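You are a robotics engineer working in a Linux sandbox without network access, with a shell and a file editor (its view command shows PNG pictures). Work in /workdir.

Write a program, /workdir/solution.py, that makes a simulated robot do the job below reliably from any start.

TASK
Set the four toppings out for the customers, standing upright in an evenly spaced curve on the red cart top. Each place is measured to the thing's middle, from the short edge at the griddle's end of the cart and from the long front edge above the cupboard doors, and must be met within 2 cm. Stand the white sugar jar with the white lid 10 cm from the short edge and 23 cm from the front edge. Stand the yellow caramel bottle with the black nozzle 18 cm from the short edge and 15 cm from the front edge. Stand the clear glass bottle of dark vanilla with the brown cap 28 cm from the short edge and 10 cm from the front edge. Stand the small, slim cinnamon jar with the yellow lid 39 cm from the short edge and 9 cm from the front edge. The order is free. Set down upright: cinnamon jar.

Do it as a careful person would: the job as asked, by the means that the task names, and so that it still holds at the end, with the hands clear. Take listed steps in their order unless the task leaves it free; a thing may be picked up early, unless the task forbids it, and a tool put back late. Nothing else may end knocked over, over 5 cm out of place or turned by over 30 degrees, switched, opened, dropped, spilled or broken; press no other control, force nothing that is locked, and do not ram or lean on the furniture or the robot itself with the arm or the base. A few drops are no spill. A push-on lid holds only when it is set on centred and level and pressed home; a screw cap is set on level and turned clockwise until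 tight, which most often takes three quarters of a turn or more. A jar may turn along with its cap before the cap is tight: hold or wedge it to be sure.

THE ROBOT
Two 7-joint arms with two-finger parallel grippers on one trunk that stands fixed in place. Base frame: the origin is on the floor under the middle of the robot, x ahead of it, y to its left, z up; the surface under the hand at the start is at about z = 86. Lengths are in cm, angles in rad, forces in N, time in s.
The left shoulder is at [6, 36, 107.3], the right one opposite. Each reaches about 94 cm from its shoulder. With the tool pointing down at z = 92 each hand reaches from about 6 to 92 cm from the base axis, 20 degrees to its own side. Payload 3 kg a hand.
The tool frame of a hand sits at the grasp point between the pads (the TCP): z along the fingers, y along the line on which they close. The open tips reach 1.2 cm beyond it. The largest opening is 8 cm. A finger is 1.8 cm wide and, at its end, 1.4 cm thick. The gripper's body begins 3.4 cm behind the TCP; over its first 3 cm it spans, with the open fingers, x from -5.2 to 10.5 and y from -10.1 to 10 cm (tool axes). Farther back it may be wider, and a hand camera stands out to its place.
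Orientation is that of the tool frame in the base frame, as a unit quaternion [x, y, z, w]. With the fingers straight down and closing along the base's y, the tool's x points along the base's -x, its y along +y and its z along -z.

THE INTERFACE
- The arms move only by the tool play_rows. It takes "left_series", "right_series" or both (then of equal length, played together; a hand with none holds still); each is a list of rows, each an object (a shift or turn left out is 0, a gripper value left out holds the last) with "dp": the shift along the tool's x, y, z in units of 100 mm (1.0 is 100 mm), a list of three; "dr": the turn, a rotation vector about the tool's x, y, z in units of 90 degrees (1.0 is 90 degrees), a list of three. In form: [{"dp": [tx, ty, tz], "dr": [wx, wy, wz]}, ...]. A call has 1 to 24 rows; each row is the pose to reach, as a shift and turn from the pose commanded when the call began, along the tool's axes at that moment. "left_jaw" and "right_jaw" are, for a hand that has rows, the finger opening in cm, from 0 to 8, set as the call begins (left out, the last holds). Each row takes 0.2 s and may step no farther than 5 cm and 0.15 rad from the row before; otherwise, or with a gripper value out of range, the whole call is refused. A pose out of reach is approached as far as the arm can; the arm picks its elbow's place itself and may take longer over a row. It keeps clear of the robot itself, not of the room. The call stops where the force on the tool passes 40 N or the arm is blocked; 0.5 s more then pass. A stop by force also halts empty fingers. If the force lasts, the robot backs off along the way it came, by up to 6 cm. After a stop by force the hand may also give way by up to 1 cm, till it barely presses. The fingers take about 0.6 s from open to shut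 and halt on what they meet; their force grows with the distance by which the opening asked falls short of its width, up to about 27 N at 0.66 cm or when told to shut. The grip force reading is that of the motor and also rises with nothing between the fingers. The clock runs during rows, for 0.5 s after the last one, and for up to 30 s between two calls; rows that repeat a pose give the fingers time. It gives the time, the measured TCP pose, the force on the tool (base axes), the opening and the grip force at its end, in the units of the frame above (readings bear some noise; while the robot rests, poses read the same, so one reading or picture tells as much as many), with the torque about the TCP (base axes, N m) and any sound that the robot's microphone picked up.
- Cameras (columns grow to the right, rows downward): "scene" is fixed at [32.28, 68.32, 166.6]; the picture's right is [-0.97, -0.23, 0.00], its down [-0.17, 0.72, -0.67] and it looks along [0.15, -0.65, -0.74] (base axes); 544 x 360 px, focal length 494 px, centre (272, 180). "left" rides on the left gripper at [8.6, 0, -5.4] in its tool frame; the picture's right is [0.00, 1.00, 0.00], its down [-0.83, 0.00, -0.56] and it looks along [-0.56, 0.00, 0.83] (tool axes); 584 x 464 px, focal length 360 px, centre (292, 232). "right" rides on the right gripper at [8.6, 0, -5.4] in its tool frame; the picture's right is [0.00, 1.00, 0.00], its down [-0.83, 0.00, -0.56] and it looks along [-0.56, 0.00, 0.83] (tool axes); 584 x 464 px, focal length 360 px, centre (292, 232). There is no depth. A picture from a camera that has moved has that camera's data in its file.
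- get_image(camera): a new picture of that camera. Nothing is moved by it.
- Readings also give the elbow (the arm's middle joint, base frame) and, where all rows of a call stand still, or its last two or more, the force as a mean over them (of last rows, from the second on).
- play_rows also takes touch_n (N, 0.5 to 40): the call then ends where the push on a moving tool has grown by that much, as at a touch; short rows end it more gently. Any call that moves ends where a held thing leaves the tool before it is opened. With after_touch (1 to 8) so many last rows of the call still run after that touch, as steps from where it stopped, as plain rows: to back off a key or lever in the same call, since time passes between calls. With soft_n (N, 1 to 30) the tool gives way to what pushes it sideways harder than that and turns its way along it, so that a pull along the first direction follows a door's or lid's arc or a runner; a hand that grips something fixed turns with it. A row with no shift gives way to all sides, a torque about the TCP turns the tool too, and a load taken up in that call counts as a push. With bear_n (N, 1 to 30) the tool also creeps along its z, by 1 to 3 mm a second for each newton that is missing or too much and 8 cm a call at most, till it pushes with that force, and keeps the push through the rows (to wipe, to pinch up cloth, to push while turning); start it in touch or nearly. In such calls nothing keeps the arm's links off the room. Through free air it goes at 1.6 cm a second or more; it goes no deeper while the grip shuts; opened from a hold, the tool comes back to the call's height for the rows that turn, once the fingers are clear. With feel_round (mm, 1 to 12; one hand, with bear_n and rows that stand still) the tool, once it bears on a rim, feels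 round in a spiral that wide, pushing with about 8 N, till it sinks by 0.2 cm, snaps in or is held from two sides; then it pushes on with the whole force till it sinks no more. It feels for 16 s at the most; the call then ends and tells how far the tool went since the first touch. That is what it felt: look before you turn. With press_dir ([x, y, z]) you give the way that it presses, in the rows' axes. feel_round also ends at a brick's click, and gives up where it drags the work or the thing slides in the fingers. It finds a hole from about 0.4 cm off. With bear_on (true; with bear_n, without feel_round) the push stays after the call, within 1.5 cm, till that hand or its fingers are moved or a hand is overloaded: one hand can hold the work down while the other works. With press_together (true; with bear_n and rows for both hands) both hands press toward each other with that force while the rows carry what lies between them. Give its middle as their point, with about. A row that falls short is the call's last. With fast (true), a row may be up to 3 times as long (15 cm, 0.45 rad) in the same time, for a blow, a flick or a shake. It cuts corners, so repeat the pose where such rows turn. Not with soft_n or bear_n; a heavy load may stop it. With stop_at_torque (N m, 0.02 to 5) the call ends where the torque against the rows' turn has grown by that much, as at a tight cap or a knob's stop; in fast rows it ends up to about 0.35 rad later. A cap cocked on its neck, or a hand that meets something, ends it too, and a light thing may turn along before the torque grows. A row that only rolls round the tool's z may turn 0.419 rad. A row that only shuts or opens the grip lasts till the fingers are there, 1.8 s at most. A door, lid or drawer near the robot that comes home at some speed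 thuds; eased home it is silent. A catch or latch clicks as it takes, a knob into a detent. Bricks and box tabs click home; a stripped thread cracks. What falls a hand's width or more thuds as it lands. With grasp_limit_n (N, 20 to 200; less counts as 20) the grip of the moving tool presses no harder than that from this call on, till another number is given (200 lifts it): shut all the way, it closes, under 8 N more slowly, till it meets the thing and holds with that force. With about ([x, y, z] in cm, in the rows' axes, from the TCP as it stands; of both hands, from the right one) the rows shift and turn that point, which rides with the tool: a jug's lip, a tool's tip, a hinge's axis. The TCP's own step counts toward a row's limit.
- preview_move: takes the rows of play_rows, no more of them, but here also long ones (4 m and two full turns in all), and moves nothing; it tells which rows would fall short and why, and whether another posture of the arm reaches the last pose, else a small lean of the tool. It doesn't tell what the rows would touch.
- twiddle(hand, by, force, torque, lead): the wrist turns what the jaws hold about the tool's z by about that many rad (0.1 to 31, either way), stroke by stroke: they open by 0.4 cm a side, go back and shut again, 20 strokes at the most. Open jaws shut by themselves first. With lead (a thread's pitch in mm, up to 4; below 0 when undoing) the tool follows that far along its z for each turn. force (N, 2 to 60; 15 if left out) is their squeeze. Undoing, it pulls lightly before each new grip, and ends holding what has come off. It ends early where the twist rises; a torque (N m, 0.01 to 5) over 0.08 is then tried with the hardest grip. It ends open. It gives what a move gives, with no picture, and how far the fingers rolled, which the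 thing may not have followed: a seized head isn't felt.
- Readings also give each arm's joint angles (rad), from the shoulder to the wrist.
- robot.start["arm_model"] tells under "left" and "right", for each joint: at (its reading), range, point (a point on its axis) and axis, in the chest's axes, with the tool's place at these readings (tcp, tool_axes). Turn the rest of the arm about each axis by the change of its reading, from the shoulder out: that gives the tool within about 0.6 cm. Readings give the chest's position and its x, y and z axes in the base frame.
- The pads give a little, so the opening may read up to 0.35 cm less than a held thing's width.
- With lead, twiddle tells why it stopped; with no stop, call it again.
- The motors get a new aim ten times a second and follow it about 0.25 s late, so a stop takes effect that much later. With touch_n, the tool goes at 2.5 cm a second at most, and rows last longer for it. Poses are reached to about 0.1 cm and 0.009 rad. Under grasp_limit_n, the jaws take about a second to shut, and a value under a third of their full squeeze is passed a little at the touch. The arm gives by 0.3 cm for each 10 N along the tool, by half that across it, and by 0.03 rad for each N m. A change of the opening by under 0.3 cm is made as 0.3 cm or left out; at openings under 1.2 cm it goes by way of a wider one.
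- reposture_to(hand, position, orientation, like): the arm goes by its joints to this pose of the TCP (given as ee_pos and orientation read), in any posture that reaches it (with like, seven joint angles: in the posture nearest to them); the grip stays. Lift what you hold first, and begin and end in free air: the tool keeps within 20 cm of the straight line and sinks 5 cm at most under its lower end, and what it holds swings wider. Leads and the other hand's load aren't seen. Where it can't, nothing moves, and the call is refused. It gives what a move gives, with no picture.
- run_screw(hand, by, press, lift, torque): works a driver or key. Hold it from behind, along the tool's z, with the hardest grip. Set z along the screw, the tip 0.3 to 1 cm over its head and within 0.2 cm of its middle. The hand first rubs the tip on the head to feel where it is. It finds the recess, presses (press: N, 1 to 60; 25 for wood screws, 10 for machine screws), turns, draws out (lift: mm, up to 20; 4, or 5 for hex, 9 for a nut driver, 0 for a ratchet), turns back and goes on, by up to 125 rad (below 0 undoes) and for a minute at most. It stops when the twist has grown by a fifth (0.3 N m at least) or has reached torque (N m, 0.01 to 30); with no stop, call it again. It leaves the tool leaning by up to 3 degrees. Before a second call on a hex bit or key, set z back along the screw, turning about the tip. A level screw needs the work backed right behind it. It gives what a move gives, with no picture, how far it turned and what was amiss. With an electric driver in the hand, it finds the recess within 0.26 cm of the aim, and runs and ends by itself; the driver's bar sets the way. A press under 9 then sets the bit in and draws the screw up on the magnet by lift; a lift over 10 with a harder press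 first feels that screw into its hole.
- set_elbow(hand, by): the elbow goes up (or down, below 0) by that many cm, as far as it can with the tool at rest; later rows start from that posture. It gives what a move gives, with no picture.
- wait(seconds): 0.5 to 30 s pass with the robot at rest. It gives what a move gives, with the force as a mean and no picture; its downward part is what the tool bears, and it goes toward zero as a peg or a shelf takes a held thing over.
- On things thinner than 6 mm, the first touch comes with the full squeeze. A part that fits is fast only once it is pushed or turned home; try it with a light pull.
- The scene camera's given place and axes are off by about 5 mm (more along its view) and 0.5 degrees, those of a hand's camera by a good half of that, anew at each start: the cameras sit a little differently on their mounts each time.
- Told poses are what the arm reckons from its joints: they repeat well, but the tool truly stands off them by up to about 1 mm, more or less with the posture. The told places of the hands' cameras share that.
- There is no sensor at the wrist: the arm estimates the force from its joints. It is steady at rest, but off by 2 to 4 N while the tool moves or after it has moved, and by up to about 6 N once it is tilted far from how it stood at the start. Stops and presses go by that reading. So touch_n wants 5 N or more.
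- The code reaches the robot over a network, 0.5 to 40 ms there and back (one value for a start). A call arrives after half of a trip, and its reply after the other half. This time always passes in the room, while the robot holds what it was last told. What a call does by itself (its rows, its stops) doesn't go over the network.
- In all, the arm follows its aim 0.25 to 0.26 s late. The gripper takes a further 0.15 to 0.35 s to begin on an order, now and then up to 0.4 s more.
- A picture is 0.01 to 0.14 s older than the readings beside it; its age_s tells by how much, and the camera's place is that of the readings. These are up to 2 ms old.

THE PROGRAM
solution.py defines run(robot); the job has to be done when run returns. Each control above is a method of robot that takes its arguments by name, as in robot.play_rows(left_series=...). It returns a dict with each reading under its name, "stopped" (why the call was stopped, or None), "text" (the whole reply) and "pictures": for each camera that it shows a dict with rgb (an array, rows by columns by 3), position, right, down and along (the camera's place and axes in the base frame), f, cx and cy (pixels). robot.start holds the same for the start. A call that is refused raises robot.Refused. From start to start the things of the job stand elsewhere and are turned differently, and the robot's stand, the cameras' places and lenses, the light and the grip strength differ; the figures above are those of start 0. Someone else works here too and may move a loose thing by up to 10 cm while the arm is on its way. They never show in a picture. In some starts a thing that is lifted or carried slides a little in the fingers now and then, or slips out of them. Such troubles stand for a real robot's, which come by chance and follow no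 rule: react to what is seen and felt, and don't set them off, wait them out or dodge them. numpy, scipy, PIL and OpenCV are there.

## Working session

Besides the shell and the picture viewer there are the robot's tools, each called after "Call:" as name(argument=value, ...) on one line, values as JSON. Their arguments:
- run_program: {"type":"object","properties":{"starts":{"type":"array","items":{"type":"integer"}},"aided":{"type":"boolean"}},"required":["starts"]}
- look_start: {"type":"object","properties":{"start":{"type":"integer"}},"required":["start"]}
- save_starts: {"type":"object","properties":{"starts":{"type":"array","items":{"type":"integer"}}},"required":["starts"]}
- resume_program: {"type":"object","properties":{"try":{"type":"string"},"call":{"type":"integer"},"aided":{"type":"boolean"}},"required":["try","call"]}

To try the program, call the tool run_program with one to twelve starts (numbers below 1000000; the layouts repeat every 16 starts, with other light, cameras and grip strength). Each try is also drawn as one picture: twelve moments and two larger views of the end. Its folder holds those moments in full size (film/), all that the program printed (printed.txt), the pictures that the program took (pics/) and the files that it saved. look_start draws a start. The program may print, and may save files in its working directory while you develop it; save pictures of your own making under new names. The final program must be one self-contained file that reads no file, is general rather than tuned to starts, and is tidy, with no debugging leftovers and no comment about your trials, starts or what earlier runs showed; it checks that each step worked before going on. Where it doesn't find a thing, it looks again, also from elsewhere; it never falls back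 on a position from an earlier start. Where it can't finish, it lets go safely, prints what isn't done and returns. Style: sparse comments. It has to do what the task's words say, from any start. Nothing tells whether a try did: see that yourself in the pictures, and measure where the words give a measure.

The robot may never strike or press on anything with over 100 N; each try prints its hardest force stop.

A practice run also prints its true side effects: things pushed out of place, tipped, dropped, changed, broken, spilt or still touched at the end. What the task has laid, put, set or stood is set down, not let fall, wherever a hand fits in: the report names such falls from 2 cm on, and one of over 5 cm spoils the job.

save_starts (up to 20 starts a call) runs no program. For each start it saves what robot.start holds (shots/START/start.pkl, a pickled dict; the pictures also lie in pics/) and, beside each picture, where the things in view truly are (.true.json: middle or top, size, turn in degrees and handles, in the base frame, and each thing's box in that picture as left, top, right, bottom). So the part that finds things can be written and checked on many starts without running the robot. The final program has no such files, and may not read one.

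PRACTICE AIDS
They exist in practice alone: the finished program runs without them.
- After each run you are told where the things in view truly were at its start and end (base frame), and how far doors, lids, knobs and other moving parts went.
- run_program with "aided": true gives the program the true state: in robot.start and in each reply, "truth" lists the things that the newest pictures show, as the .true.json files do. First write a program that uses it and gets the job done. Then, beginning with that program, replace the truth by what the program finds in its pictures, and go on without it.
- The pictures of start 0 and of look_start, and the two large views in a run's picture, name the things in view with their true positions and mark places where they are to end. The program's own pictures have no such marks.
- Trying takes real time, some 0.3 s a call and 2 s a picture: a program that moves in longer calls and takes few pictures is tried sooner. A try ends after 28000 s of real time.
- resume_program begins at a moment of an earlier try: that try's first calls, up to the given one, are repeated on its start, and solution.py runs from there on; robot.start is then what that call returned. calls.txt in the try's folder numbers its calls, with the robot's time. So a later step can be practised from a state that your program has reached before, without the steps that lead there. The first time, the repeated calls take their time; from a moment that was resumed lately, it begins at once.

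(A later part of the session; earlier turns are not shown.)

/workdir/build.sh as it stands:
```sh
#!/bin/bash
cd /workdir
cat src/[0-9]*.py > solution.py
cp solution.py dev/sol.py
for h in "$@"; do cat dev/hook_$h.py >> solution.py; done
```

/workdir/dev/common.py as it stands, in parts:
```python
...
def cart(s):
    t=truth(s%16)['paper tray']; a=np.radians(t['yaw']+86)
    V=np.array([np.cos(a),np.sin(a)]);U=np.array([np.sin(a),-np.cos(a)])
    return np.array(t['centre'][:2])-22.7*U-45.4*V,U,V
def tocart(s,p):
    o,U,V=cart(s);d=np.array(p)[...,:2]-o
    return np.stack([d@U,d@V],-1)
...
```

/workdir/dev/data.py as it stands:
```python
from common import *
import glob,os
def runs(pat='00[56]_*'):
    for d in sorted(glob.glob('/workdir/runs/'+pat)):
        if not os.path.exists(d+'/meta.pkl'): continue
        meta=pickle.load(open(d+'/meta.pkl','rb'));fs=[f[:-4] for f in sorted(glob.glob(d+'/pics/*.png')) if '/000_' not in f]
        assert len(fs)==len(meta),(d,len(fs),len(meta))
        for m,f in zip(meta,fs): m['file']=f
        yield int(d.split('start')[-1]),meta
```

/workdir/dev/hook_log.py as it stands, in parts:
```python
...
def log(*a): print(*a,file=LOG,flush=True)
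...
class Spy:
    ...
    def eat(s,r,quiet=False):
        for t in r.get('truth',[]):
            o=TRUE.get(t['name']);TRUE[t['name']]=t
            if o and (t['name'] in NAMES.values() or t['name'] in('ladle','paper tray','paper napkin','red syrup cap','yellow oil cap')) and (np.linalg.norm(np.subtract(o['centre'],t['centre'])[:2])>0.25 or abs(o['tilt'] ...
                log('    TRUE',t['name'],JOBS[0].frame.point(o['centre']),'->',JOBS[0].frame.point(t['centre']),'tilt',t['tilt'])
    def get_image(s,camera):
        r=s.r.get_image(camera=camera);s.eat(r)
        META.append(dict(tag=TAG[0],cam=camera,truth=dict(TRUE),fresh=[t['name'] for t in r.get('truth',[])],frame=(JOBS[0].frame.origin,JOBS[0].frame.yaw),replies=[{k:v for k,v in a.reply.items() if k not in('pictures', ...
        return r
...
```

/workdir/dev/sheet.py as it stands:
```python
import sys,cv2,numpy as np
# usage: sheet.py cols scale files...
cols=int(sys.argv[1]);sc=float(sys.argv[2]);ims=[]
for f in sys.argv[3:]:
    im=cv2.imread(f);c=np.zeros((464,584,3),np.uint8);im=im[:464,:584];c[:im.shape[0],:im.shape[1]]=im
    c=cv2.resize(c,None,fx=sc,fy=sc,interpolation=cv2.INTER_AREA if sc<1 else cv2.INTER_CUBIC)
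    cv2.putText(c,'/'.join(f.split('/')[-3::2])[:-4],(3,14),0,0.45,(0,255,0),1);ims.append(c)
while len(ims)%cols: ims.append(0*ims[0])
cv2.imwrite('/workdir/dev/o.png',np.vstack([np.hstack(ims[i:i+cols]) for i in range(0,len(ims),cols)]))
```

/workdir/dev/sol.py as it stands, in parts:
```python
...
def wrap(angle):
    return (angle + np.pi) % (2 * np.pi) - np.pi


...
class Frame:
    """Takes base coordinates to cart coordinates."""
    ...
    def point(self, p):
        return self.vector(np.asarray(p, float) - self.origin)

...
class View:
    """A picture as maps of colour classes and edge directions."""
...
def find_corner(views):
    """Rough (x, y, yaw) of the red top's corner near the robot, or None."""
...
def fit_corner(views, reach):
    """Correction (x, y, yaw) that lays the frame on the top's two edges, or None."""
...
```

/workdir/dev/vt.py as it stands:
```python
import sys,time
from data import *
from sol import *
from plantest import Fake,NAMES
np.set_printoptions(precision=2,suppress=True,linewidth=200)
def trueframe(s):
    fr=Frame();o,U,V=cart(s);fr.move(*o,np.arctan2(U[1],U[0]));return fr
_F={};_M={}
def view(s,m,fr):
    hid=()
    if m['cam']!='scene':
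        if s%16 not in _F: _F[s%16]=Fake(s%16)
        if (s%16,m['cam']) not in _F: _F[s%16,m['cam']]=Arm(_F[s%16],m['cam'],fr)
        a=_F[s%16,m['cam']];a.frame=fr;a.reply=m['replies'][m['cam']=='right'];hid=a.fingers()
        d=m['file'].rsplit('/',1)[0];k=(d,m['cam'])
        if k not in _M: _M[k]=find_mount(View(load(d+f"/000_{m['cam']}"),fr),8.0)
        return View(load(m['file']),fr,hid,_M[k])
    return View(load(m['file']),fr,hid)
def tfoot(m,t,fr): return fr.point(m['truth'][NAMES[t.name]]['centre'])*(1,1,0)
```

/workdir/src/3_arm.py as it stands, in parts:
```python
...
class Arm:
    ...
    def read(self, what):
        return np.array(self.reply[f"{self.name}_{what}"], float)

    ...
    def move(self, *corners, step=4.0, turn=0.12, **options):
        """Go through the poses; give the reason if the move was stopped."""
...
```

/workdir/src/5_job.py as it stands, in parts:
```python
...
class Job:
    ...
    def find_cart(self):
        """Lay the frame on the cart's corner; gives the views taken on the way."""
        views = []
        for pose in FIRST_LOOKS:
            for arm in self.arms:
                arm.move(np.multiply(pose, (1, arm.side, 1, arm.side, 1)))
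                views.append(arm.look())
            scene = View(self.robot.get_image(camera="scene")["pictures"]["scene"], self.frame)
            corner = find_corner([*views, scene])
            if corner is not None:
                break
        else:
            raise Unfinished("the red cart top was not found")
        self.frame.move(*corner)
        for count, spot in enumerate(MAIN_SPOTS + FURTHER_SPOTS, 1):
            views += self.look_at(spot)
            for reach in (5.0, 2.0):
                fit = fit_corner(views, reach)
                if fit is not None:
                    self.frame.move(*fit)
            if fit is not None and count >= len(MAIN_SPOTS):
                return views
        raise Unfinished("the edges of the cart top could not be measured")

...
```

```bash
cd /workdir && sed -i "s/'ladle','paper tray','paper napkin',/'ladle','paper tray','wrapped napkin pack',/; s/o\['tilt'\]-t\['tilt'\]/o.get('tilt',0)-t.get('tilt',0)/; s/'tilt',t\['tilt'\]/'tilt',t.get('tilt')/" dev/hook_log.py && ./build.sh log; wc -l src/*; cut -c1-230 runs/007_start36/log.txt | head -70
```

```text
  215 src/1_model.py
  287 src/2_vision.py
  180 src/3_arm.py
  173 src/4_plan.py
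  196 src/5_job.py
 1051 total
  mv l 2.6 8  [35.96 22.02 48.96] gap 8.0 [-0.2, -0.8, -0.2] 
  mv r 4.4 6  [ 36.02 -22.01  48.96] gap 8.0 [-0.4, 0.5, -0.1] 
  mv l 8.4 14  [-1.58 17.47 40.48] gap 8.0 [-1.2, -2.1, 2.2] 
  mv r 11.8 14  [53.9  15.55 40.36] gap 8.0 [0.1, 0.6, 0.0] 
  mv l 14.5 10  [17.32 15.26 33.32] gap 8.0 [-1.3, 0.9, 0.8] 
 look_at (18.0, 16.0) [array([13.85, 11.43, 42.47])]
  mv l 17.2 10  [-3.92 15.25 40.86] gap 8.0 [-0.6, -2.1, 0.6] 
  mv r 20.1 12  [46.35 13.1  33.39] gap 8.0 [1.2, 0.2, 0.7] 
 look_at (46.0, 14.0) [array([47.96,  7.94, 42.14])]
  mv r 23.1 12  [53.09 15.44 40.16] gap 8.0 [-0.7, 1.3, 0.2] 
  mv l 26.2 12  [ 6.98 30.49 35.21] gap 8.0 [-1.5, 0.7, 1.0] 
 look_at (12.0, 42.0) [array([ 4.16, 23.39, 42.38])]
frame [24.41 22.37 86.  ] -90.01 views 5 [array([-0.14,  0.22, -0.42]), array([ 0.2 , -0.06, -0.1 ])]
  mv l 29.3 12  [-3.96 15.21 40.84] gap 8.0 [-1.2, -0.8, 0.4] 
 seen 7 {'fallen': True} sug 0.56 e0.2 car 0.67 e0.1 van 0.61 e0.1 cin 0.75 e0.1 2s
PLAN vanilla bottle left 1.4 [32.39  4.   14.7   0.45  0.  ] [28.  10.  14.7  0.6  0. ] [28.44  9.4  17.7   0.58  0.  ]
  mv l 38.0 12 {'left_jaw': 6.4} [32.39  3.97 27.71] gap 6.39 [-0.8, 0.3, 3.2] 
 seen 2 {'margin': 1.25, 'fallen': False} sug - car - van 0.57 e0.1 cin 0.76 e0.1 1s
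  mv l 39.4 1  [32.38  3.97 27.72] gap 6.39 [-1.3, -0.5, 3.0] 
 confirm van 0.57 [32.39  4.  ] e0.08
  mv l 43.2 9 {'touch_n': 10} [32.4   4.04 19.71] gap 6.39 [-0.5, 0.2, 0.9] 
 confirm van 0.59 [32.5   4.03] e0.05
  mv l 45.9 6 {'touch_n': 10} [32.44  4.01 14.7 ] gap 6.39 [-1.9, -0.1, 2.4] 
  mv l 48.2 5 {'left_jaw': 0.0} [32.45  4.01 14.7 ] gap 2.78 [-2.0, -0.5, 1.9] 
  mv l 49.1 2  [32.46  4.03 17.63] gap 2.78 [-0.4, -0.5, -2.3] 
  mv l 50.8 6  [28.06 10.   17.71] gap 2.78 [-2.2, -1.8, -1.2] 
  mv l 52.4 5 {'left_jaw': 0.0} [28.05 10.01 17.74] gap 2.78 [-2.1, -1.7, -1.3] 
  mv l 56.5 21 {'touch_n': 5} [28.09  9.99 14.69] gap 2.78 [-0.8, 0.5, 1.1] ["stopped in row 18 (left hand): the force on the tool changed by as much as was asked; the commanded pose now lies on the row's line, as far along as t"]
  mv l 58.5 5 {'left_jaw': 6.4} [27.98  9.98 14.7 ] gap 6.37 [-1.2, 0.2, 1.2] 
  mv l 59.8 4  [27.98  9.95 19.7 ] gap 6.37 [-2.1, 0.9, 2.0] 
  mv l 61.1 4  [27.97 10.03 27.72] gap 6.37 [0.8, 0.3, 0.0] 
    TRUE vanilla bottle [32.47  4.    7.7 ] -> [27.97 10.1   7.7 ] tilt 0
 confirm van 0.50 [27.98 10.04] e0.06
  mv l 64.1 12  [-3.98 15.19 40.75] gap 6.37 [0.5, -1.5, 1.7] 
 seen 2 {'fallen': False} sug 0.32 e0.2 car 0.55 e0.1 van 0.64 e0.0 cin 0.69 e0.1 1s
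PLAN cinnamon jar right 6.3 [25.63 20.03  9.2   0.97 -0.26] [39.    9.    9.2   0.62 -0.26] [34.23 16.83 13.7   0.79 -0.26]
  mv r 71.5 17 {'right_jaw': 7.4} [27.56 22.84 24.99] gap 7.41 [-0.1, -0.3, 0.2] 
 seen 2 {'margin': 1.25, 'fallen': False} sug - car 0.54 e0.1 van 0.57 e0.1 cin 0.64 e0.2 1s
  mv r 73.0 1  [27.58 22.85 21.69] gap 7.41 [0.0, 1.1, 0.2] 
 confirm cin 0.70 [25.4  20.18] e0.19
  mv r 76.8 8 {'touch_n': 10} [26.06 21.22 14.08] gap 7.41 [-0.1, -0.1, -0.5] 
 confirm cin 0.59 [25.47 20.24] e0.18
  mv r 79.5 6 {'touch_n': 10} [25.46 20.24  9.12] gap 7.41 [-0.3, 0.4, 0.0] 
  mv r 81.6 5 {'right_jaw': 0.0} [25.46 20.23  9.23] gap 3.86 [-0.5, 0.3, 0.0] 
  mv r 82.7 3  [25.53 20.27 13.66] gap 3.86 [-0.6, 0.5, -2.1] 
  mv r 86.0 14  [38.91  9.01 13.71] gap 3.86 [0.5, 0.5, -2.6] 
  mv r 87.5 5 {'right_jaw': 0.0} [38.92  9.   13.72] gap 3.86 [0.2, 0.3, -2.4] 
  mv r 88.9 4 {'touch_n': 8} [38.92  8.97 12.26] gap 3.86 [0.0, -0.4, -1.4] 
  mv r 92.9 21 {'touch_n': 5} [38.93  8.98  9.25] gap 3.86 [0.7, 0.2, -1.6] ["stopped in row 18 (right hand): the force on the tool changed by as much as was asked; the commanded pose now lies on the row's line, as far along as "]
  mv r 94.8 5 {'right_jaw': 7.4} [38.93  8.98  9.25] gap 7.36 [0.7, 0.2, 0.4] 
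  mv r 96.2 4  [40.    9.68 14.08] gap 7.36 [-0.4, -0.4, -0.4] 
  mv r 97.5 4  [41.82 10.98 21.77] gap 7.36 [0.3, 0.9, 1.4] 
    TRUE cinnamon jar [25.57 20.1   5.  ] -> [38.97  8.7   5.  ] tilt 0
 confirm cin 0.70 [38.77  8.85] e0.25
  mv r 102.5 22  [53.01 15.42 40.17] gap 7.36 [0.1, 0.7, 0.4] 
  reposture right 104.1 None
 seen 2 {'fallen': False} sug 0.34 e0.1 car 0.55 e0.1 van 0.63 e0.0 cin 0.58 e0.1 1s
PLAN caramel bottle left 3.1 [ 6.04 30.07 11.9   0.14 -0.79] [18.   15.   11.9   1.6  -0.79] [16.8  16.51 14.9   1.45 -0.79]
  mv l 109.6 10 {'left_jaw': 6.8} [14.99 31.33 24.84] gap 6.79 [-3.0, 3.1, 0.6] 
 seen 2 {'margin': 1.25, 'fallen': False} sug - car 0.57 e0.1 van 0.60 e0.0 cin 0.71 e0.1 1s
  mv l 111.2 1  [15.21 31.35 21.14] gap 6.79 [-3.2, 4.6, 0.9] 
 confirm car 0.51 [ 6.07 30.11] e0.11
  mv l 115.1 9 {'touch_n': 10} [ 9.59 30.62 15.39] gap 6.79 [-2.6, 1.9, -0.7] 
 confirm car 0.68 [ 6.04 30.14] e0.09
  mv l 117.7 5 {'touch_n': 10} [ 5.99 30.14 11.93] gap 6.79 [-0.5, 3.3, 0.2] 
  mv l 119.8 5 {'left_jaw': 0.0} [ 5.99 30.14 11.94] gap 3.24 [0.0, 3.2, 0.5] 
  mv l 120.8 2  [ 6.07 30.08 14.82] gap 3.24 [-2.2, 3.0, -2.5] 
  mv l 123.9 13  [12.4  22.13 14.91] gap 3.24 [-0.9, 1.0, -2.2] 
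  mv l 127.0 12  [17.97 14.99 14.87] gap 3.24 [-5.4, 1.4, -2.5] 
  mv l 128.5 5 {'left_jaw': 0.0} [17.96 14.99 14.85] gap 3.24 [-5.0, 1.3, -2.5] 
```

```bash
cd /workdir && cat > dev/sum.py <<'E'
import sys,glob,re,numpy as np
from common import *
for d in sorted(glob.glob('/workdir/runs/'+sys.argv[1]+'*')):
    s=int(d.split('start')[-1]);L=open(d+'/log.txt').read().split('\n');out=[];cur=None;held=False;mins={};es=[0]
    for l in L:
        w=l.split()
        if not w: continue
        if w[0]=='frame':
            n=[float(x) for x in re.findall(r'-?\d+\.?\d*',l)];o,U,V=cart(s);e=tocart(s,n[:2])-(.5,-.5)
            out.append(f'F({e[0]:.1f},{e[1]:.1f},{n[3]-np.degrees(np.arctan2(U[1],U[0])):.1f}) v{n[4]:.0f}')
        elif w[0]=='PLAN': cur=w[1][:3];held=False;out.append('|'+cur+(f' {w[3][0]}{float(w[4]):.0f}' if len(w)>3 else ''))
        elif w[0]=='mv':
            if "jaw': 0.0" in l: held=True
            if "['" in l or '["' in l:
                if "'touch_n': 5" in l and 'changed by as much' in l: continue
                out.append('!'+l[max(l.find("['"),l.find('["')):][:90])
        elif w[0]=='TRUE' and not (held and w[1][:3]==cur and l.endswith('tilt 0')): out.append('*'+' '.join(w[1:]))
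        elif w[0]=='confirm':
            mins[w[1]]=min(mins.get(w[1],9),float(w[2]));es.append(float(w[-1][1:]))
        elif w[0]=='seen':
            e=[float(x) for x in re.findall(r' e(\d+\.\d)',l)]
            if 'margin' not in l and ' -' in l: out.append('miss'+w[1]+','.join(re.findall(r'(\w+) -',l)))
            if max(e+[0])>0.7 or 'LYING' in l: out.append('?'+l)
        elif w[0]=='look_at' and l.endswith('[]'): out.append('noview'+w[1])
        elif w[0]=='REFUSED': out.append(l[:120])
    print(s,*out,mins,f'emax{max(es):.1f}')
E
```

```text
(no output)
```

Call:
run_program(starts=[35,37,38,39,40,41,42,43], aided=true)

```text
start 35: the program ran to its end; ended at 200 s after 118 calls; force stops 0; side effects: none; picture: runs/008_start35/film.png
truly, at the start (base frame, cm): vanilla bottle middle [68.0, -10.6, 93.7], turned -66.0 degrees; cart front strip top [122.3, -62.9, 86.0], turned -45.0 degrees; caramel sauce bottle middle [62.2, 29.4, 92.1], turned -14.0 degrees; sugar jar middle [81.4, 41.1, 92.8], turned 66.0 degrees; cinnamon jar middle [72.4, 11.5, 91.0], turned -127.0 degrees; black nozzle cap middle [62.2, 29.4, 100.2], turned -14.0 degrees; brown vanilla cap middle [68.0, -10.6, 100.9], turned -66.0 degrees; white sugar lid middle [81.4, 41.1, 99.4], turned 66.0 degrees; paper tray middle [81.4, 25.2, 98.1], turned -41.0 degrees; paper tray middle [81.4, 25.2, 97.9], turned -41.0 degrees; paper tray middle [81.4, 25.2, 97.7], turned -41.0 degrees; paper tray middle [81.4, 25.2, 97.5], turned -41.0 degrees; paper tray middle [81.4, 25.2, 97.3], turned -41.0 degrees; paper tray middle [81.4, 25.2, 97.1], turned -41.0 degrees; lid middle [72.4, 11.5, 95.4], turned -127.0 degrees; paper tray pack middle [81.4, 25.2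, 94.0], turned -41.0 degrees
truly, at the end (base frame, cm): vanilla bottle middle [60.5, -4.2, 93.7], turned -58.0 degrees; cart front strip top [122.3, -62.9, 86.0], turned -45.0 degrees; caramel sauce bottle middle [56.7, 6.2, 92.1], turned 97.0 degrees; sugar jar middle [56.8, 17.6, 92.8], turned 102.0 degrees; cinnamon jar middle [67.2, -12.9, 91.0], turned 129.0 degrees; white sugar lid middle [56.8, 17.6, 99.4], turned 102.0 degrees; brown vanilla cap middle [60.5, -4.2, 100.9], turned -58.0 degrees
truly, parts that move: thermostat dial turns from 0 (shut) to 240 (open) degrees: 0 at the start, 0 to 0 on the way, 0 at the end; griddle power switch turns from -14 (shut) to 14 (open) degrees: -14 at the start, -14 to -14 on the way, -14 at the end
Done: the sugar jar stands 10.0 cm from the short edge and 22.9 cm from the front edge
Done: the caramel bottle stands 18.0 cm from the short edge and 14.9 cm from the front edge
Done: the vanilla bottle stands 28.0 cm from the short edge and 9.9 cm from the front edge
Done: the cinnamon jar stands 38.9 cm from the short edge and 8.7 cm from the front edge

start 37: the program ran to its end; ended at 186 s after 113 calls; force stops 0; side effects: none; picture: runs/008_start37/film.png
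truly, at the start (base frame, cm): vanilla bottle middle [76.8, -24.7, 93.7], turned 75.0 degrees; caramel sauce bottle middle [64.0, 26.3, 92.1], turned 83.0 degrees; sugar jar middle [81.4, 41.1, 92.8], turned 66.0 degrees; cinnamon jar middle [63.6, 4.6, 91.0], turned 42.0 degrees; black nozzle cap middle [64.0, 26.3, 100.2], turned 83.0 degrees; brown vanilla cap middle [76.8, -24.7, 100.9], turned 75.0 degrees; white sugar lid middle [81.4, 41.1, 99.4], turned 66.0 degrees; lid middle [63.6, 4.6, 95.4], turned 42.0 degrees; paper tray middle [81.4, 25.3, 98.1], turned -41.0 degrees; paper tray middle [81.4, 25.3, 97.9], turned -41.0 degrees; paper tray middle [81.4, 25.3, 97.7], turned -41.0 degrees; paper tray middle [81.4, 25.3, 97.5], turned -41.0 degrees; paper tray middle [81.4, 25.3, 97.3], turned -41.0 degrees; paper tray middle [81.4, 25.3, 97.1], turned -41.0 degrees; paper tray pack middle [81.4, 25.3, 94.0], turned -41.0 degrees; ladle middle [94.2, -7.5, 104.6], turned -95.0 degrees
truly, at the end (base frame, cm): vanilla bottle middle [60.3, -4.4, 93.7], turned 81.0 degrees; cart front strip top [122.4, -62.9, 86.0], turned -45.0 degrees; caramel sauce bottle middle [56.8, 6.3, 92.1], turned 46.0 degrees; sugar jar middle [56.9, 17.2, 92.8], turned 102.0 degrees; cinnamon jar middle [67.5, -12.9, 91.0], turned 32.0 degrees; white sugar lid middle [56.9, 17.2, 99.4], turned 102.0 degrees; brown vanilla cap middle [60.3, -4.4, 100.9], turned 81.0 degrees
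truly, parts that move: thermostat dial turns from 0 (shut) to 240 (open) degrees: 0 at the start, 0 to 0 on the way, 0 at the end; griddle power switch turns from -14 (shut) to 14 (open) degrees: -14 at the start, -14 to -14 on the way, -14 at the end
Done: the sugar jar stands 10.4 cm from the short edge and 22.9 cm from the front edge
Done: the caramel bottle stands 18.0 cm from the short edge and 15.1 cm from the front edge
Done: the vanilla bottle stands 28.0 cm from the short edge and 10.0 cm from the front edge
Done: the cinnamon jar stands 39.0 cm from the short edge and 8.9 cm from the front edge

start 38: the program ran to its end; ended at 242 s after 142 calls; force stops 0; side effects: none; picture: runs/008_start38/film.png
truly, at the start (base frame, cm): vanilla bottle middle [75.8, 5.4, 93.7], turned -153.0 degrees; caramel sauce bottle middle [66.5, 29.0, 92.1], turned -129.0 degrees; sugar jar middle [84.9, 44.6, 92.8], turned 66.0 degrees; cinnamon jar middle [70.8, 14.7, 91.0], turned -176.0 degrees; black nozzle cap middle [66.5, 29.0, 100.2], turned -129.0 degrees; brown vanilla cap middle [75.8, 5.4, 100.9], turned -153.0 degrees; lid middle [70.8, 14.7, 95.4], turned -176.0 degrees; paper tray middle [84.9, 28.8, 98.1], turned -41.0 degrees; paper tray middle [84.9, 28.8, 97.9], turned -41.0 degrees; paper tray middle [84.9, 28.8, 97.7], turned -41.0 degrees; paper tray middle [84.9, 28.8, 97.5], turned -41.0 degrees; paper tray middle [84.9, 28.8, 97.3], turned -41.0 degrees; paper tray middle [84.9, 28.8, 97.1], turned -41.0 degrees; white sugar lid middle [84.9, 44.6, 99.4], turned 66.0 degrees; paper tray pack middle [84.9, 28.8, 94.0], turned -41.0 degrees; paper tray pack middle [84.9, 28.8, 88.7], turned -41.0 degrees
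truly, at the end (base frame, cm): vanilla bottle middle [63.7, -0.5, 93.7], turned -177.0 degrees; cart front strip top [125.9, -59.3, 86.0], turned -45.0 degrees; caramel sauce bottle middle [60.2, 10.1, 92.1], turned -165.0 degrees; sugar jar middle [60.2, 21.4, 92.8], turned -136.0 degrees; cinnamon jar middle [70.8, -9.2, 91.0], turned -162.0 degrees; white sugar lid middle [60.2, 21.4, 99.4], turned -136.0 degrees
truly, parts that move: thermostat dial turns from 0 (shut) to 240 (open) degrees: 0 at the start, 0 to 0 on the way, 0 at the end; griddle power switch turns from -14 (shut) to 14 (open) degrees: -14 at the start, -14 to -14 on the way, -14 at the end
Looking again: stopped in row 5 (left hand): the held thing left the tool; the commanded pose is now the measured one
Done: the sugar jar stands 9.9 cm from the short edge and 23.1 cm from the front edge
Done: the caramel bottle stands 18.0 cm from the short edge and 15.0 cm from the front edge
Done: the vanilla bottle stands 27.8 cm from the short edge and 10.2 cm from the front edge
Done: the cinnamon jar stands 39.1 cm from the short edge and 8.3 cm from the front edge

start 39: the program ran to its end; ended at 240 s after 138 calls; force stops 0; side effects: none; picture: runs/008_start39/film.png
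truly, at the start (base frame, cm): vanilla bottle middle [82.4, -29.0, 93.7], turned 41.0 degrees; caramel sauce bottle middle [56.1, 22.0, 92.1], turned 17.0 degrees; sugar jar middle [77.8, 37.6, 92.8], turned 66.0 degrees; cinnamon jar middle [62.4, 1.3, 91.0], turned -71.0 degrees; black nozzle cap middle [56.1, 22.0, 100.2], turned 17.0 degrees; brown vanilla cap middle [82.4, -29.0, 100.9], turned 41.0 degrees; lid middle [62.4, 1.3, 95.4], turned -71.0 degrees; thermostat dial middle [87.8, -16.0, 93.3], turned to 0.0 degrees (shut 0.0, open 240.0); ladle middle [90.7, -11.0, 104.6], turned -95.0 degrees; white sugar lid middle [77.8, 37.6, 99.4], turned 66.0 degrees; paper tray middle [77.8, 21.7, 98.1], turned -41.0 degrees; paper tray middle [77.8, 21.7, 97.9], turned -41.0 degrees; paper tray middle [77.8, 21.7, 97.7], turned -41.0 degrees; paper tray middle [77.8, 21.7, 97.5], turned -41.0 degrees; paper tray middle [77.8, 21.7, 97.3], turned -41.0 degrees; paper tray middle [77.8, 21.7, 97.1], turned -41.0 degrees
truly, at the end (base frame, cm): vanilla bottle middle [56.6, -8.1, 93.7], turned 92.0 degrees; cart front strip top [118.8, -66.4, 86.0], turned -45.0 degrees; caramel sauce bottle middle [53.0, 2.8, 92.1], turned 22.0 degrees; sugar jar middle [53.2, 14.1, 92.8], turned 115.0 degrees; cinnamon jar middle [63.5, -16.3, 91.0], turned -71.0 degrees; white sugar lid middle [53.2, 14.1, 99.4], turned 115.0 degrees; brown vanilla cap middle [56.6, -8.1, 100.9], turned 92.0 degrees; lid middle [63.5, -16.3, 95.4], turned -71.0 degrees; black nozzle cap middle [53.0, 2.8, 100.2], turned 22.0 degrees
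truly, parts that move: thermostat dial turns from 0 (shut) to 240 (open) degrees: 0 at the start, 0 to 0 on the way, 0 at the end; griddle power switch turns from -14 (shut) to 14 (open) degrees: -14 at the start, -14 to -14 on the way, -14 at the end
Looking again: stopped in row 11 (right hand): the held thing left the tool; the commanded pose is now the measured one
Done: the sugar jar stands 10.1 cm from the short edge and 23.1 cm from the front edge
Done: the caramel bottle stands 17.9 cm from the short edge and 14.9 cm from the front edge
Done: the vanilla bottle stands 28.3 cm from the short edge and 9.7 cm from the front edge
Done: the cinnamon jar stands 39.0 cm from the short edge and 8.9 cm from the front edge

start 40: the program ran to its end; ended at 192 s after 114 calls; force stops 0; side effects: none; picture: runs/008_start40/film.png
truly, at the start (base frame, cm): vanilla bottle middle [78.4, -30.3, 93.7], turned -95.0 degrees; caramel sauce bottle middle [60.1, 23.8, 92.1], turned 12.0 degrees; sugar jar middle [77.8, 37.5, 92.8], turned 66.0 degrees; cinnamon jar middle [65.6, 5.1, 91.0], turned -20.0 degrees; black nozzle cap middle [60.1, 23.8, 100.2], turned 12.0 degrees; brown vanilla cap middle [78.4, -30.3, 100.9], turned -95.0 degrees; lid middle [65.6, 5.1, 95.4], turned -20.0 degrees; paper tray middle [77.9, 21.7, 98.1], turned -41.0 degrees; paper tray middle [77.9, 21.7, 97.9], turned -41.0 degrees; paper tray middle [77.9, 21.7, 97.7], turned -41.0 degrees; paper tray middle [77.9, 21.7, 97.5], turned -41.0 degrees; paper tray middle [77.9, 21.7, 97.3], turned -41.0 degrees; paper tray middle [77.9, 21.7, 97.1], turned -41.0 degrees; paper tray pack middle [77.9, 21.7, 94.0], turned -41.0 degrees; white sugar lid middle [77.8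, 37.5, 99.4], turned 66.0 degrees; paper tray pack middle [77.9, 21.7, 88.7], turned -41.0 degrees
truly, at the end (base frame, cm): vanilla bottle middle [56.9, -7.7, 93.7], turned -86.0 degrees; cart front strip top [118.8, -66.5, 86.0], turned -45.0 degrees; caramel sauce bottle middle [53.1, 2.8, 92.1], turned -26.0 degrees; sugar jar middle [53.2, 14.0, 92.8], turned 114.0 degrees; cinnamon jar middle [64.0, -16.4, 91.0], turned -21.0 degrees; white sugar lid middle [53.2, 14.0, 99.4], turned 114.0 degrees; brown vanilla cap middle [56.9, -7.7, 100.9], turned -86.0 degrees; lid middle [64.0, -16.4, 95.4], turned -21.0 degrees; black nozzle cap middle [53.1, 2.8, 100.2], turned -26.0 degrees
truly, parts that move: thermostat dial turns from 0 (shut) to 240 (open) degrees: 0 at the start, 0 to 0 on the way, 0 at the end; griddle power switch turns from -14 (shut) to 14 (open) degrees: -14 at the start, -14 to -14 on the way, -14 at the end
Done: the sugar jar stands 10.1 cm from the short edge and 22.9 cm from the front edge
Done: the caramel bottle stands 17.9 cm from the short edge and 15.0 cm from the front edge
Done: the vanilla bottle stands 27.9 cm from the short edge and 10.0 cm from the front edge
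Done: the cinnamon jar stands 39.0 cm from the short edge and 8.8 cm from the front edge

start 41: the program ran to its end; ended at 189 s after 112 calls; force stops 0; side effects: none; picture: runs/008_start41/film.png
truly, at the start (base frame, cm): vanilla bottle middle [81.0, -23.1, 93.7], turned 98.0 degrees; caramel sauce bottle middle [68.0, 22.9, 92.1], turned -140.0 degrees; sugar jar middle [84.9, 37.5, 92.8], turned 66.0 degrees; cinnamon jar middle [69.8, 1.3, 91.0], turned -45.0 degrees; black nozzle cap middle [68.0, 22.9, 100.2], turned -140.0 degrees; white sugar lid middle [84.9, 37.5, 99.4], turned 66.0 degrees; paper tray middle [84.9, 21.7, 98.1], turned -41.0 degrees; paper tray middle [84.9, 21.7, 97.9], turned -41.0 degrees; paper tray middle [84.9, 21.7, 97.7], turned -41.0 degrees; paper tray middle [84.9, 21.7, 97.5], turned -41.0 degrees; paper tray middle [84.9, 21.7, 97.3], turned -41.0 degrees; paper tray middle [84.9, 21.7, 97.1], turned -41.0 degrees; paper tray pack middle [84.9, 21.7, 94.0], turned -41.0 degrees; paper tray pack middle [84.9, 21.7, 88.7], turned -41.0 degrees; lid middle [69.8, 1.3, 95.4], turned -45.0 degrees; yellow oil cap middle [94.8, 55.2, 112.2], turned -45.0 degrees
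truly, at the end (base frame, cm): vanilla bottle middle [63.6, -7.9, 93.7], turned 100.0 degrees; cart front strip top [125.9, -66.5, 86.0], turned -45.0 degrees; caramel sauce bottle middle [60.2, 2.9, 92.1], turned -178.0 degrees; sugar jar middle [60.1, 14.1, 92.8], turned 103.0 degrees; cinnamon jar middle [70.6, -16.2, 91.0], turned -59.0 degrees; white sugar lid middle [60.1, 14.1, 99.4], turned 103.0 degrees; brown vanilla cap middle [63.6, -7.9, 100.9], turned 100.0 degrees
truly, parts that move: thermostat dial turns from 0 (shut) to 240 (open) degrees: 0 at the start, 0 to 0 on the way, 0 at the end; griddle power switch turns from -14 (shut) to 14 (open) degrees: -14 at the start, -14 to -14 on the way, -14 at the end
Done: the sugar jar stands 10.0 cm from the short edge and 23.0 cm from the front edge
Done: the caramel bottle stands 17.9 cm from the short edge and 15.1 cm from the front edge
Done: the vanilla bottle stands 27.9 cm from the short edge and 9.8 cm from the front edge
Done: the cinnamon jar stands 38.9 cm from the short edge and 8.9 cm from the front edge

start 42: the program ran to its end; ended at 44 s after 23 calls; force stops 0; side effects: none; picture: runs/008_start42/film.png
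truly, at the start (base frame, cm): vanilla bottle middle [71.6, -5.3, 93.7], turned -101.0 degrees; caramel sauce bottle middle [61.7, 26.7, 92.1], turned -62.0 degrees; sugar jar middle [81.4, 41.1, 92.8], turned 66.0 degrees; cinnamon jar middle [63.4, 3.8, 91.0], turned -117.0 degrees; black nozzle cap middle [61.7, 26.7, 100.2], turned -62.0 degrees; brown vanilla cap middle [71.6, -5.3, 100.9], turned -101.0 degrees; lid middle [63.4, 3.8, 95.4], turned -117.0 degrees; paper tray middle [81.4, 25.3, 98.1], turned -41.0 degrees; paper tray middle [81.4, 25.3, 97.9], turned -41.0 degrees; paper tray middle [81.4, 25.3, 97.7], turned -41.0 degrees; paper tray middle [81.4, 25.3, 97.5], turned -41.0 degrees; paper tray middle [81.4, 25.3, 97.3], turned -41.0 degrees; paper tray middle [81.4, 25.3, 97.1], turned -41.0 degrees; white sugar lid middle [81.4, 41.1, 99.4], turned 66.0 degrees; paper tray pack middle [81.4, 25.3, 94.0], turned -41.0 degrees; ladle middle [94.2, -7.5, 104.6], turned -95.0 degrees
truly, at the end (base frame, cm): vanilla bottle middle [71.6, -5.3, 93.7], turned -101.0 degrees; caramel sauce bottle middle [61.7, 26.7, 92.1], turned -62.0 degrees; sugar jar middle [81.4, 41.1, 92.8], turned 66.0 degrees; cinnamon jar middle [63.4, 3.8, 91.0], turned -117.0 degrees; black nozzle cap middle [61.7, 26.7, 100.2], turned -62.0 degrees; white sugar lid middle [81.4, 41.1, 99.4], turned 66.0 degrees; paper tray middle [81.4, 25.3, 98.1], turned -41.0 degrees; paper tray middle [81.4, 25.3, 97.9], turned -41.0 degrees; paper tray middle [81.4, 25.3, 97.7], turned -41.0 degrees; paper tray middle [81.4, 25.3, 97.5], turned -41.0 degrees; paper tray middle [81.4, 25.3, 97.3], turned -41.0 degrees; paper tray middle [81.4, 25.3, 97.1], turned -41.0 degrees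; paper tray pack middle [81.4, 25.3, 94.0], turned -41.0 degrees; yellow oil cap middle [91.2, 58.7, 112.2], turned -45.0 degrees; paper tray pack middle [81.4, 25.3, 88.7], turned -41.0 degrees; red syrup cap middle [102.7, 36.7, 104.9], turned 63.0 degrees
truly, parts that move: thermostat dial turns from 0 (shut) to 240 (open) degrees: 0 at the start, 0 to 0 on the way, 0 at the end; griddle power switch turns from -14 (shut) to 14 (open) degrees: -14 at the start, -14 to -14 on the way, -14 at the end
Stopping: the edges of the cart top could not be measured
NOT DONE: the sugar jar was not found
NOT DONE: the caramel bottle was not found
NOT DONE: the vanilla bottle was not found
NOT DONE: the cinnamon jar was not found

start 43: the program ran to its end; ended at 231 s after 137 calls; force stops 0; side effects: none; picture: runs/008_start43/film.png
truly, at the start (base frame, cm): vanilla bottle middle [41.9, -24.4, 93.7], turned 0.0 degrees; cart front strip top [42.0, -86.0, 86.0], turned -90.0 degrees; caramel sauce bottle middle [60.4, 19.3, 92.1], turned -156.0 degrees; sugar jar middle [86.6, 16.5, 92.8], turned 21.0 degrees; cinnamon jar middle [54.7, 5.9, 91.0], turned 21.0 degrees; ladle middle [61.3, -27.0, 104.6], turned -140.0 degrees; black nozzle cap middle [60.4, 19.3, 100.2], turned -156.0 degrees; crepe griddle middle [78.6, -28.5, 94.2], turned -90.0 degrees; brown vanilla cap middle [41.9, -24.4, 100.9], turned 0.0 degrees; lid middle [54.7, 5.9, 95.4], turned 21.0 degrees; paper tray middle [75.4, 5.3, 98.1], turned -86.0 degrees; paper tray middle [75.4, 5.3, 97.9], turned -86.0 degrees; paper tray middle [75.4, 5.3, 97.7], turned -86.0 degrees; white sugar lid middle [86.6, 16.5, 99.4], turned 21.0 degrees; paper tray middle [75.4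, 5.3, 97.5], turned -86.0 degrees; paper tray middle [75.4, 5.3, 97.3], turned -86.0 degrees
truly, at the end (base frame, cm): vanilla bottle middle [39.8, -0.5, 93.7], turned 43.0 degrees; cart front strip top [42.0, -86.0, 86.0], turned -90.0 degrees; caramel sauce bottle middle [44.4, 9.3, 92.1], turned -169.0 degrees; sugar jar middle [52.5, 17.2, 92.8], turned 58.0 degrees; cinnamon jar middle [38.5, -11.7, 91.0], turned -32.0 degrees; ladle middle [61.3, -27.0, 104.6], turned -140.0 degrees; white sugar lid middle [52.5, 17.2, 99.4], turned 58.0 degrees; black nozzle cap middle [44.4, 9.3, 100.2], turned -169.0 degrees; lid middle [38.5, -11.7, 95.4], turned -32.0 degrees; thermostat dial middle [55.7, -28.5, 93.3], turned to 0.0 degrees (shut 0.0, open 240.0); griddle power switch middle [56.4, -40.0, 93.4], turned to -14.0 degrees (shut -14.0, open 14.0); brown vanilla cap middle [39.8, -0.5, 100.9], turned 43.0 degrees
truly, parts that move: thermostat dial turns from 0 (shut) to 240 (open) degrees: 0 at the start, 0 to 0 on the way, 0 at the end; griddle power switch turns from -14 (shut) to 14 (open) degrees: -14 at the start, -14 to -14 on the way, -14 at the end
Looking again: stopped in row 3 (left hand): the held thing left the tool; the commanded pose is now the measured one
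Done: the sugar jar stands 10.0 cm from the short edge and 23.1 cm from the front edge
Done: the caramel bottle stands 18.0 cm from the short edge and 15.0 cm from the front edge
Done: the vanilla bottle stands 27.8 cm from the short edge and 10.3 cm from the front edge
Done: the cinnamon jar stands 39.0 cm from the short edge and 9.0 cm from the front edge
```

```bash
cd /workdir; cd dev; python sum.py 008; grep -v ' mv' ../runs/008_start42/log.txt; python sheet.py 4 0.6 $(ls ../runs/008_start42/pics/*.png | tail -9 | head -8)
```

```text
35 F(0.2,0.1,-0.1) v5 |van r1 |car l4 |sug l6 |cin r14 {'van': 0.58, 'car': 0.5, 'sug': 0.77, 'cin': 0.68} emax0.4
37 F(0.4,-0.0,0.2) v5 |cin l2 |van r3 |car r3 |sug l6 {'cin': 0.5, 'van': 0.56, 'car': 0.51, 'sug': 0.58} emax0.2
38 F(-0.1,0.1,0.1) v5 |cin l5 |van l3 |car l3 !['stopped in row 5 (left hand): the held thing left the tool; the commanded pose is now th |car r3 |sug l8 ? seen 2 {'margin': 1.25, 'fallen': False} sug 0.69 e0.1 car 0.30 e0.8 van - cin 0.49 e0.6 1s {'cin': 0.58, 'van': 0.5, 'car': 0.45, 'sug': 0.76} emax0.3
39 F(0.2,0.1,-0.1) v5 |cin r1 |car r3 |van r5 !['stopped in row 11 (right hand): the held thing left the tool; the commanded pose is now  |van r2 |sug l6 {'cin': 0.64, 'car': 0.51, 'van': 0.48, 'sug': 0.78} emax0.3
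40 F(0.1,0.2,0.2) v5 |cin r2 |van r3 |car r3 |sug l6 {'cin': 0.6, 'van': 0.59, 'car': 0.52, 'sug': 0.75} emax0.2
41 F(-0.0,-0.0,-0.1) v5 |cin r2 |van r3 |car r3 |sug l7 {'cin': 0.56, 'van': 0.5, 'car': 0.49, 'sug': 0.79} emax0.2
42 {} emax0.0
43 F(0.1,0.0,-0.1) v5 |cin l2 |car l3 !['stopped in row 3 (left hand): the held thing left the tool; the commanded pose is now th |car l3 |van r3 |sug l6 {'cin': 0.6, 'car': 0.46, 'van': 0.56, 'sug': 0.76} emax0.2
 look_at (18.0, 16.0) [array([12.02, 13.82, 41.73])]
 look_at (46.0, 14.0) [array([38.96, -5.  , 41.72])]
 look_at (12.0, 42.0) [array([ 7.57, 37.42, 41.58])]
 look_at (66.0, 14.0) [array([54.67, -2.73, 41.73])]
 look_at (28.0, 30.0) [array([ 9.97, 20.76, 41.73])]
 look_at (11.0, 58.0) [array([10.68, 37.7 , 41.72])]
```

View /workdir/dev/o.png

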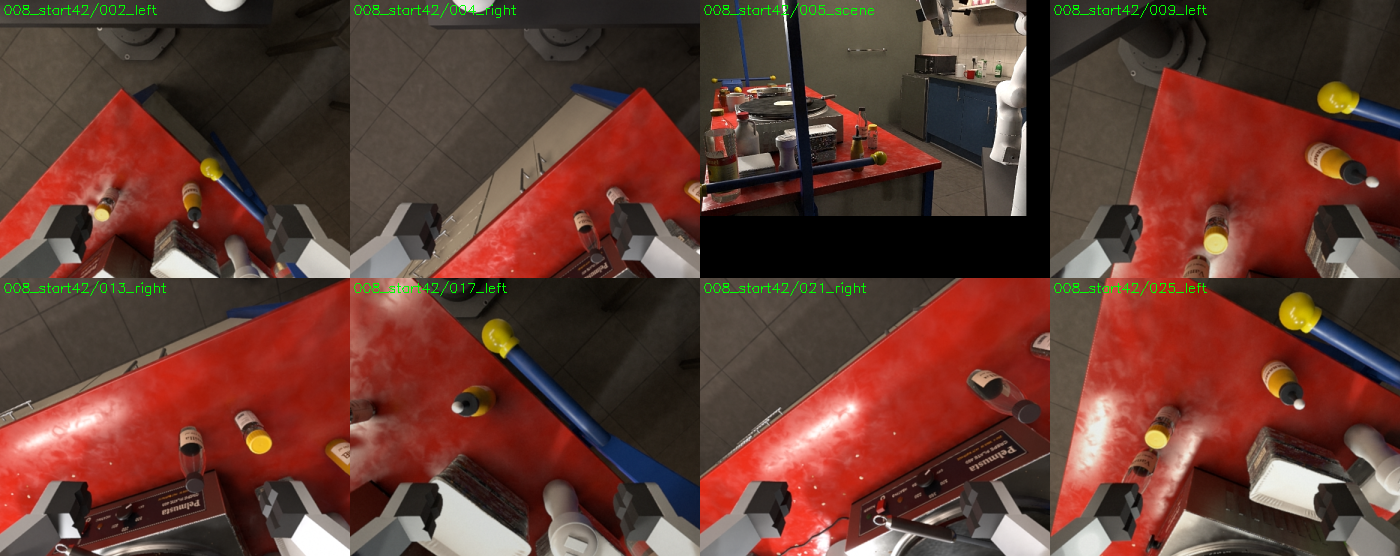

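```bash
cd /workdir/dev; python - <<'E'
from vt import *
for s,meta in runs('00[5678]_*'):
    fr=Frame();vs=[view(s,m,fr) for m in meta[:3]];tf=trueframe(s);out=[]
    for k in (3,2):
        c=find_corner(vs[:k]);out.append(np.r_[tf.point((*c[:2],86))[:2]-(.5,-.5),np.degrees(wrap(c[2]-tf.yaw))] if c else None)
    print(s,*out)
E
```

```text
0 [-2.5 -0.5 -2. ] [-0.5 -1.5  0. ]
1 [-2.5 -0.5 -2. ] [-2.5 -0.5 -2. ]
2 [-1.21 -2.54  3.  ] [-0.5  -1.83  1.  ]
19 [-1.91 -2.68  1.  ] [-1.21 -1.97 -1.  ]
20 [-3.5 -0.5  0. ] [-0.5 -0.5  0. ]
22 [-1.21 -1.26 -1.  ] [-1.21 -1.26 -1.  ]
23 [-0.5  -1.83  1.  ] [-1.21 -1.12 -1.  ]
25 [-1.28 -5.44 -1.  ] [-1.28 -1.19 -1.  ]
27 [-0.5 -0.5  0. ] [-0.5 -0.5  0. ]
30 [-0.5  -1.83  1.  ] [-0.5  -1.83  1.  ]Traceback (most recent call last):
  File "<stdin>", line 2, in <module>
  File "/workdir/dev/data.py", line 7, in runs
    assert len(fs)==len(meta),(d,len(fs),len(meta))
           ^^^^^^^^^^^^^^^^^^
AssertionError: ('/workdir/runs/007_start33', 18, 17)
```

```bash
cd /workdir/dev; sed -i 's/assert len(fs)==len(meta)/assert 0<=len(fs)-len(meta)<=1/' data.py; python - <<'E'
from vt import *
for s,meta in runs('00[78]_*'):
    fr=Frame();vs=[view(s,m,fr) for m in meta[:3]];tf=trueframe(s);out=[]
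    for k in (3,2):
        c=find_corner(vs[:k]);out.append(np.r_[tf.point((*c[:2],86))[:2]-(.5,-.5),np.degrees(wrap(c[2]-tf.yaw))] if c else None)
    print(s,*out)
E
```

```text
33 [-3.5 -0.5 -2. ] [-3.5 -0.5 -2. ]
36 [-2.5 -2.5  2. ] [-0.5 -0.5  0. ]
35 [-1.21 -3.39  3.  ] [-1.21 -1.97 -1.  ]
37 [-0.57 -2.61  1.  ] [-1.28 -0.49 -1.  ]
38 [-1.21 -2.68  1.  ] [-1.91 -1.97 -1.  ]
39 [-0.5  -4.66  1.  ] [-1.21 -1.12 -1.  ]
40 [-1.28 -1.19 -1.  ] [-1.28 -1.19 -1.  ]
41 [-1.98 -1.9  -1.  ] [-1.28 -1.19 -1.  ]
42 [-8.28 -0.56 -1.  ] [-1.21 -0.56 -1.  ]
43 [-0.5 -2.5  2. ] [-0.5 -0.5  0. ]
```

```bash
cd /workdir && python - <<'E'
p='src/5_job.py';s=open(p).read()
s=s.replace('''            scene = View(self.robot.get_image(camera="scene")["pictures"]["scene"], self.frame)
            corner = find_corner([*views, scene])
''','''            corner = find_corner(views)
''').replace("for reach in (5.0, 2.0):","for reach in (9.0, 4.0, 2.0):")
open(p,'w').write(s)
E
./build.sh log; cd dev; python - <<'E'
from vt import *
rng=np.random.default_rng(0)
for s,meta in runs('00[78]_*'):
    fr=Frame();vs=[view(s,m,fr) for m in meta[:6] if m['cam']!='scene'];tf=trueframe(s);out=[]
    fr.move(*find_corner(vs[:2]));fr.move(*rng.uniform(-1,1,3)*(4,4,.05))
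    for k in (3,4,5):
        for r in (9,4,2):
            f=fit_corner(vs[:k],r)
            if f is not None: fr.move(*f)
        out.append(np.r_[tf.point(fr.origin)[:2]-(.5,-.5),np.degrees(wrap(fr.yaw-tf.yaw))] if f is not None else None)
    print(s,*out)
E
```

```text
33 [-0.02 -0.05 -0.13] [-0.01 -0.04 -0.11] [ 0.01 -0.03 -0.13]
36 [ 0.08 -0.14 -0.02] [ 0.11 -0.12  0.04] [ 0.13 -0.09 -0.01]
35 [ 0.16  0.09 -0.11] [ 0.16  0.09 -0.11] [ 0.16  0.09 -0.11]
37 [ 0.35 -0.05  0.2 ] [ 0.35 -0.05  0.2 ] [ 0.35 -0.05  0.2 ]
38 [-0.07  0.1   0.06] [-0.07  0.11  0.05] [-0.07  0.11  0.05]
39 [ 0.26  0.2  -0.22] [ 0.26  0.2  -0.22] [ 0.26  0.13 -0.06]
40 [0.06 0.15 0.19] [0.06 0.15 0.19] [0.15 0.17 0.15]
41 [-0.02 -0.03 -0.11] [-0.02 -0.03 -0.11] [-0.02 -0.03 -0.11]
42 [ 0.18 -0.19 -0.15] [ 0.18 -0.19 -0.15] [ 0.18 -0.19 -0.15]
43 [ 0.04 -0.05 -0.13] [ 0.11  0.01 -0.  ] [ 0.12  0.05 -0.06]
```

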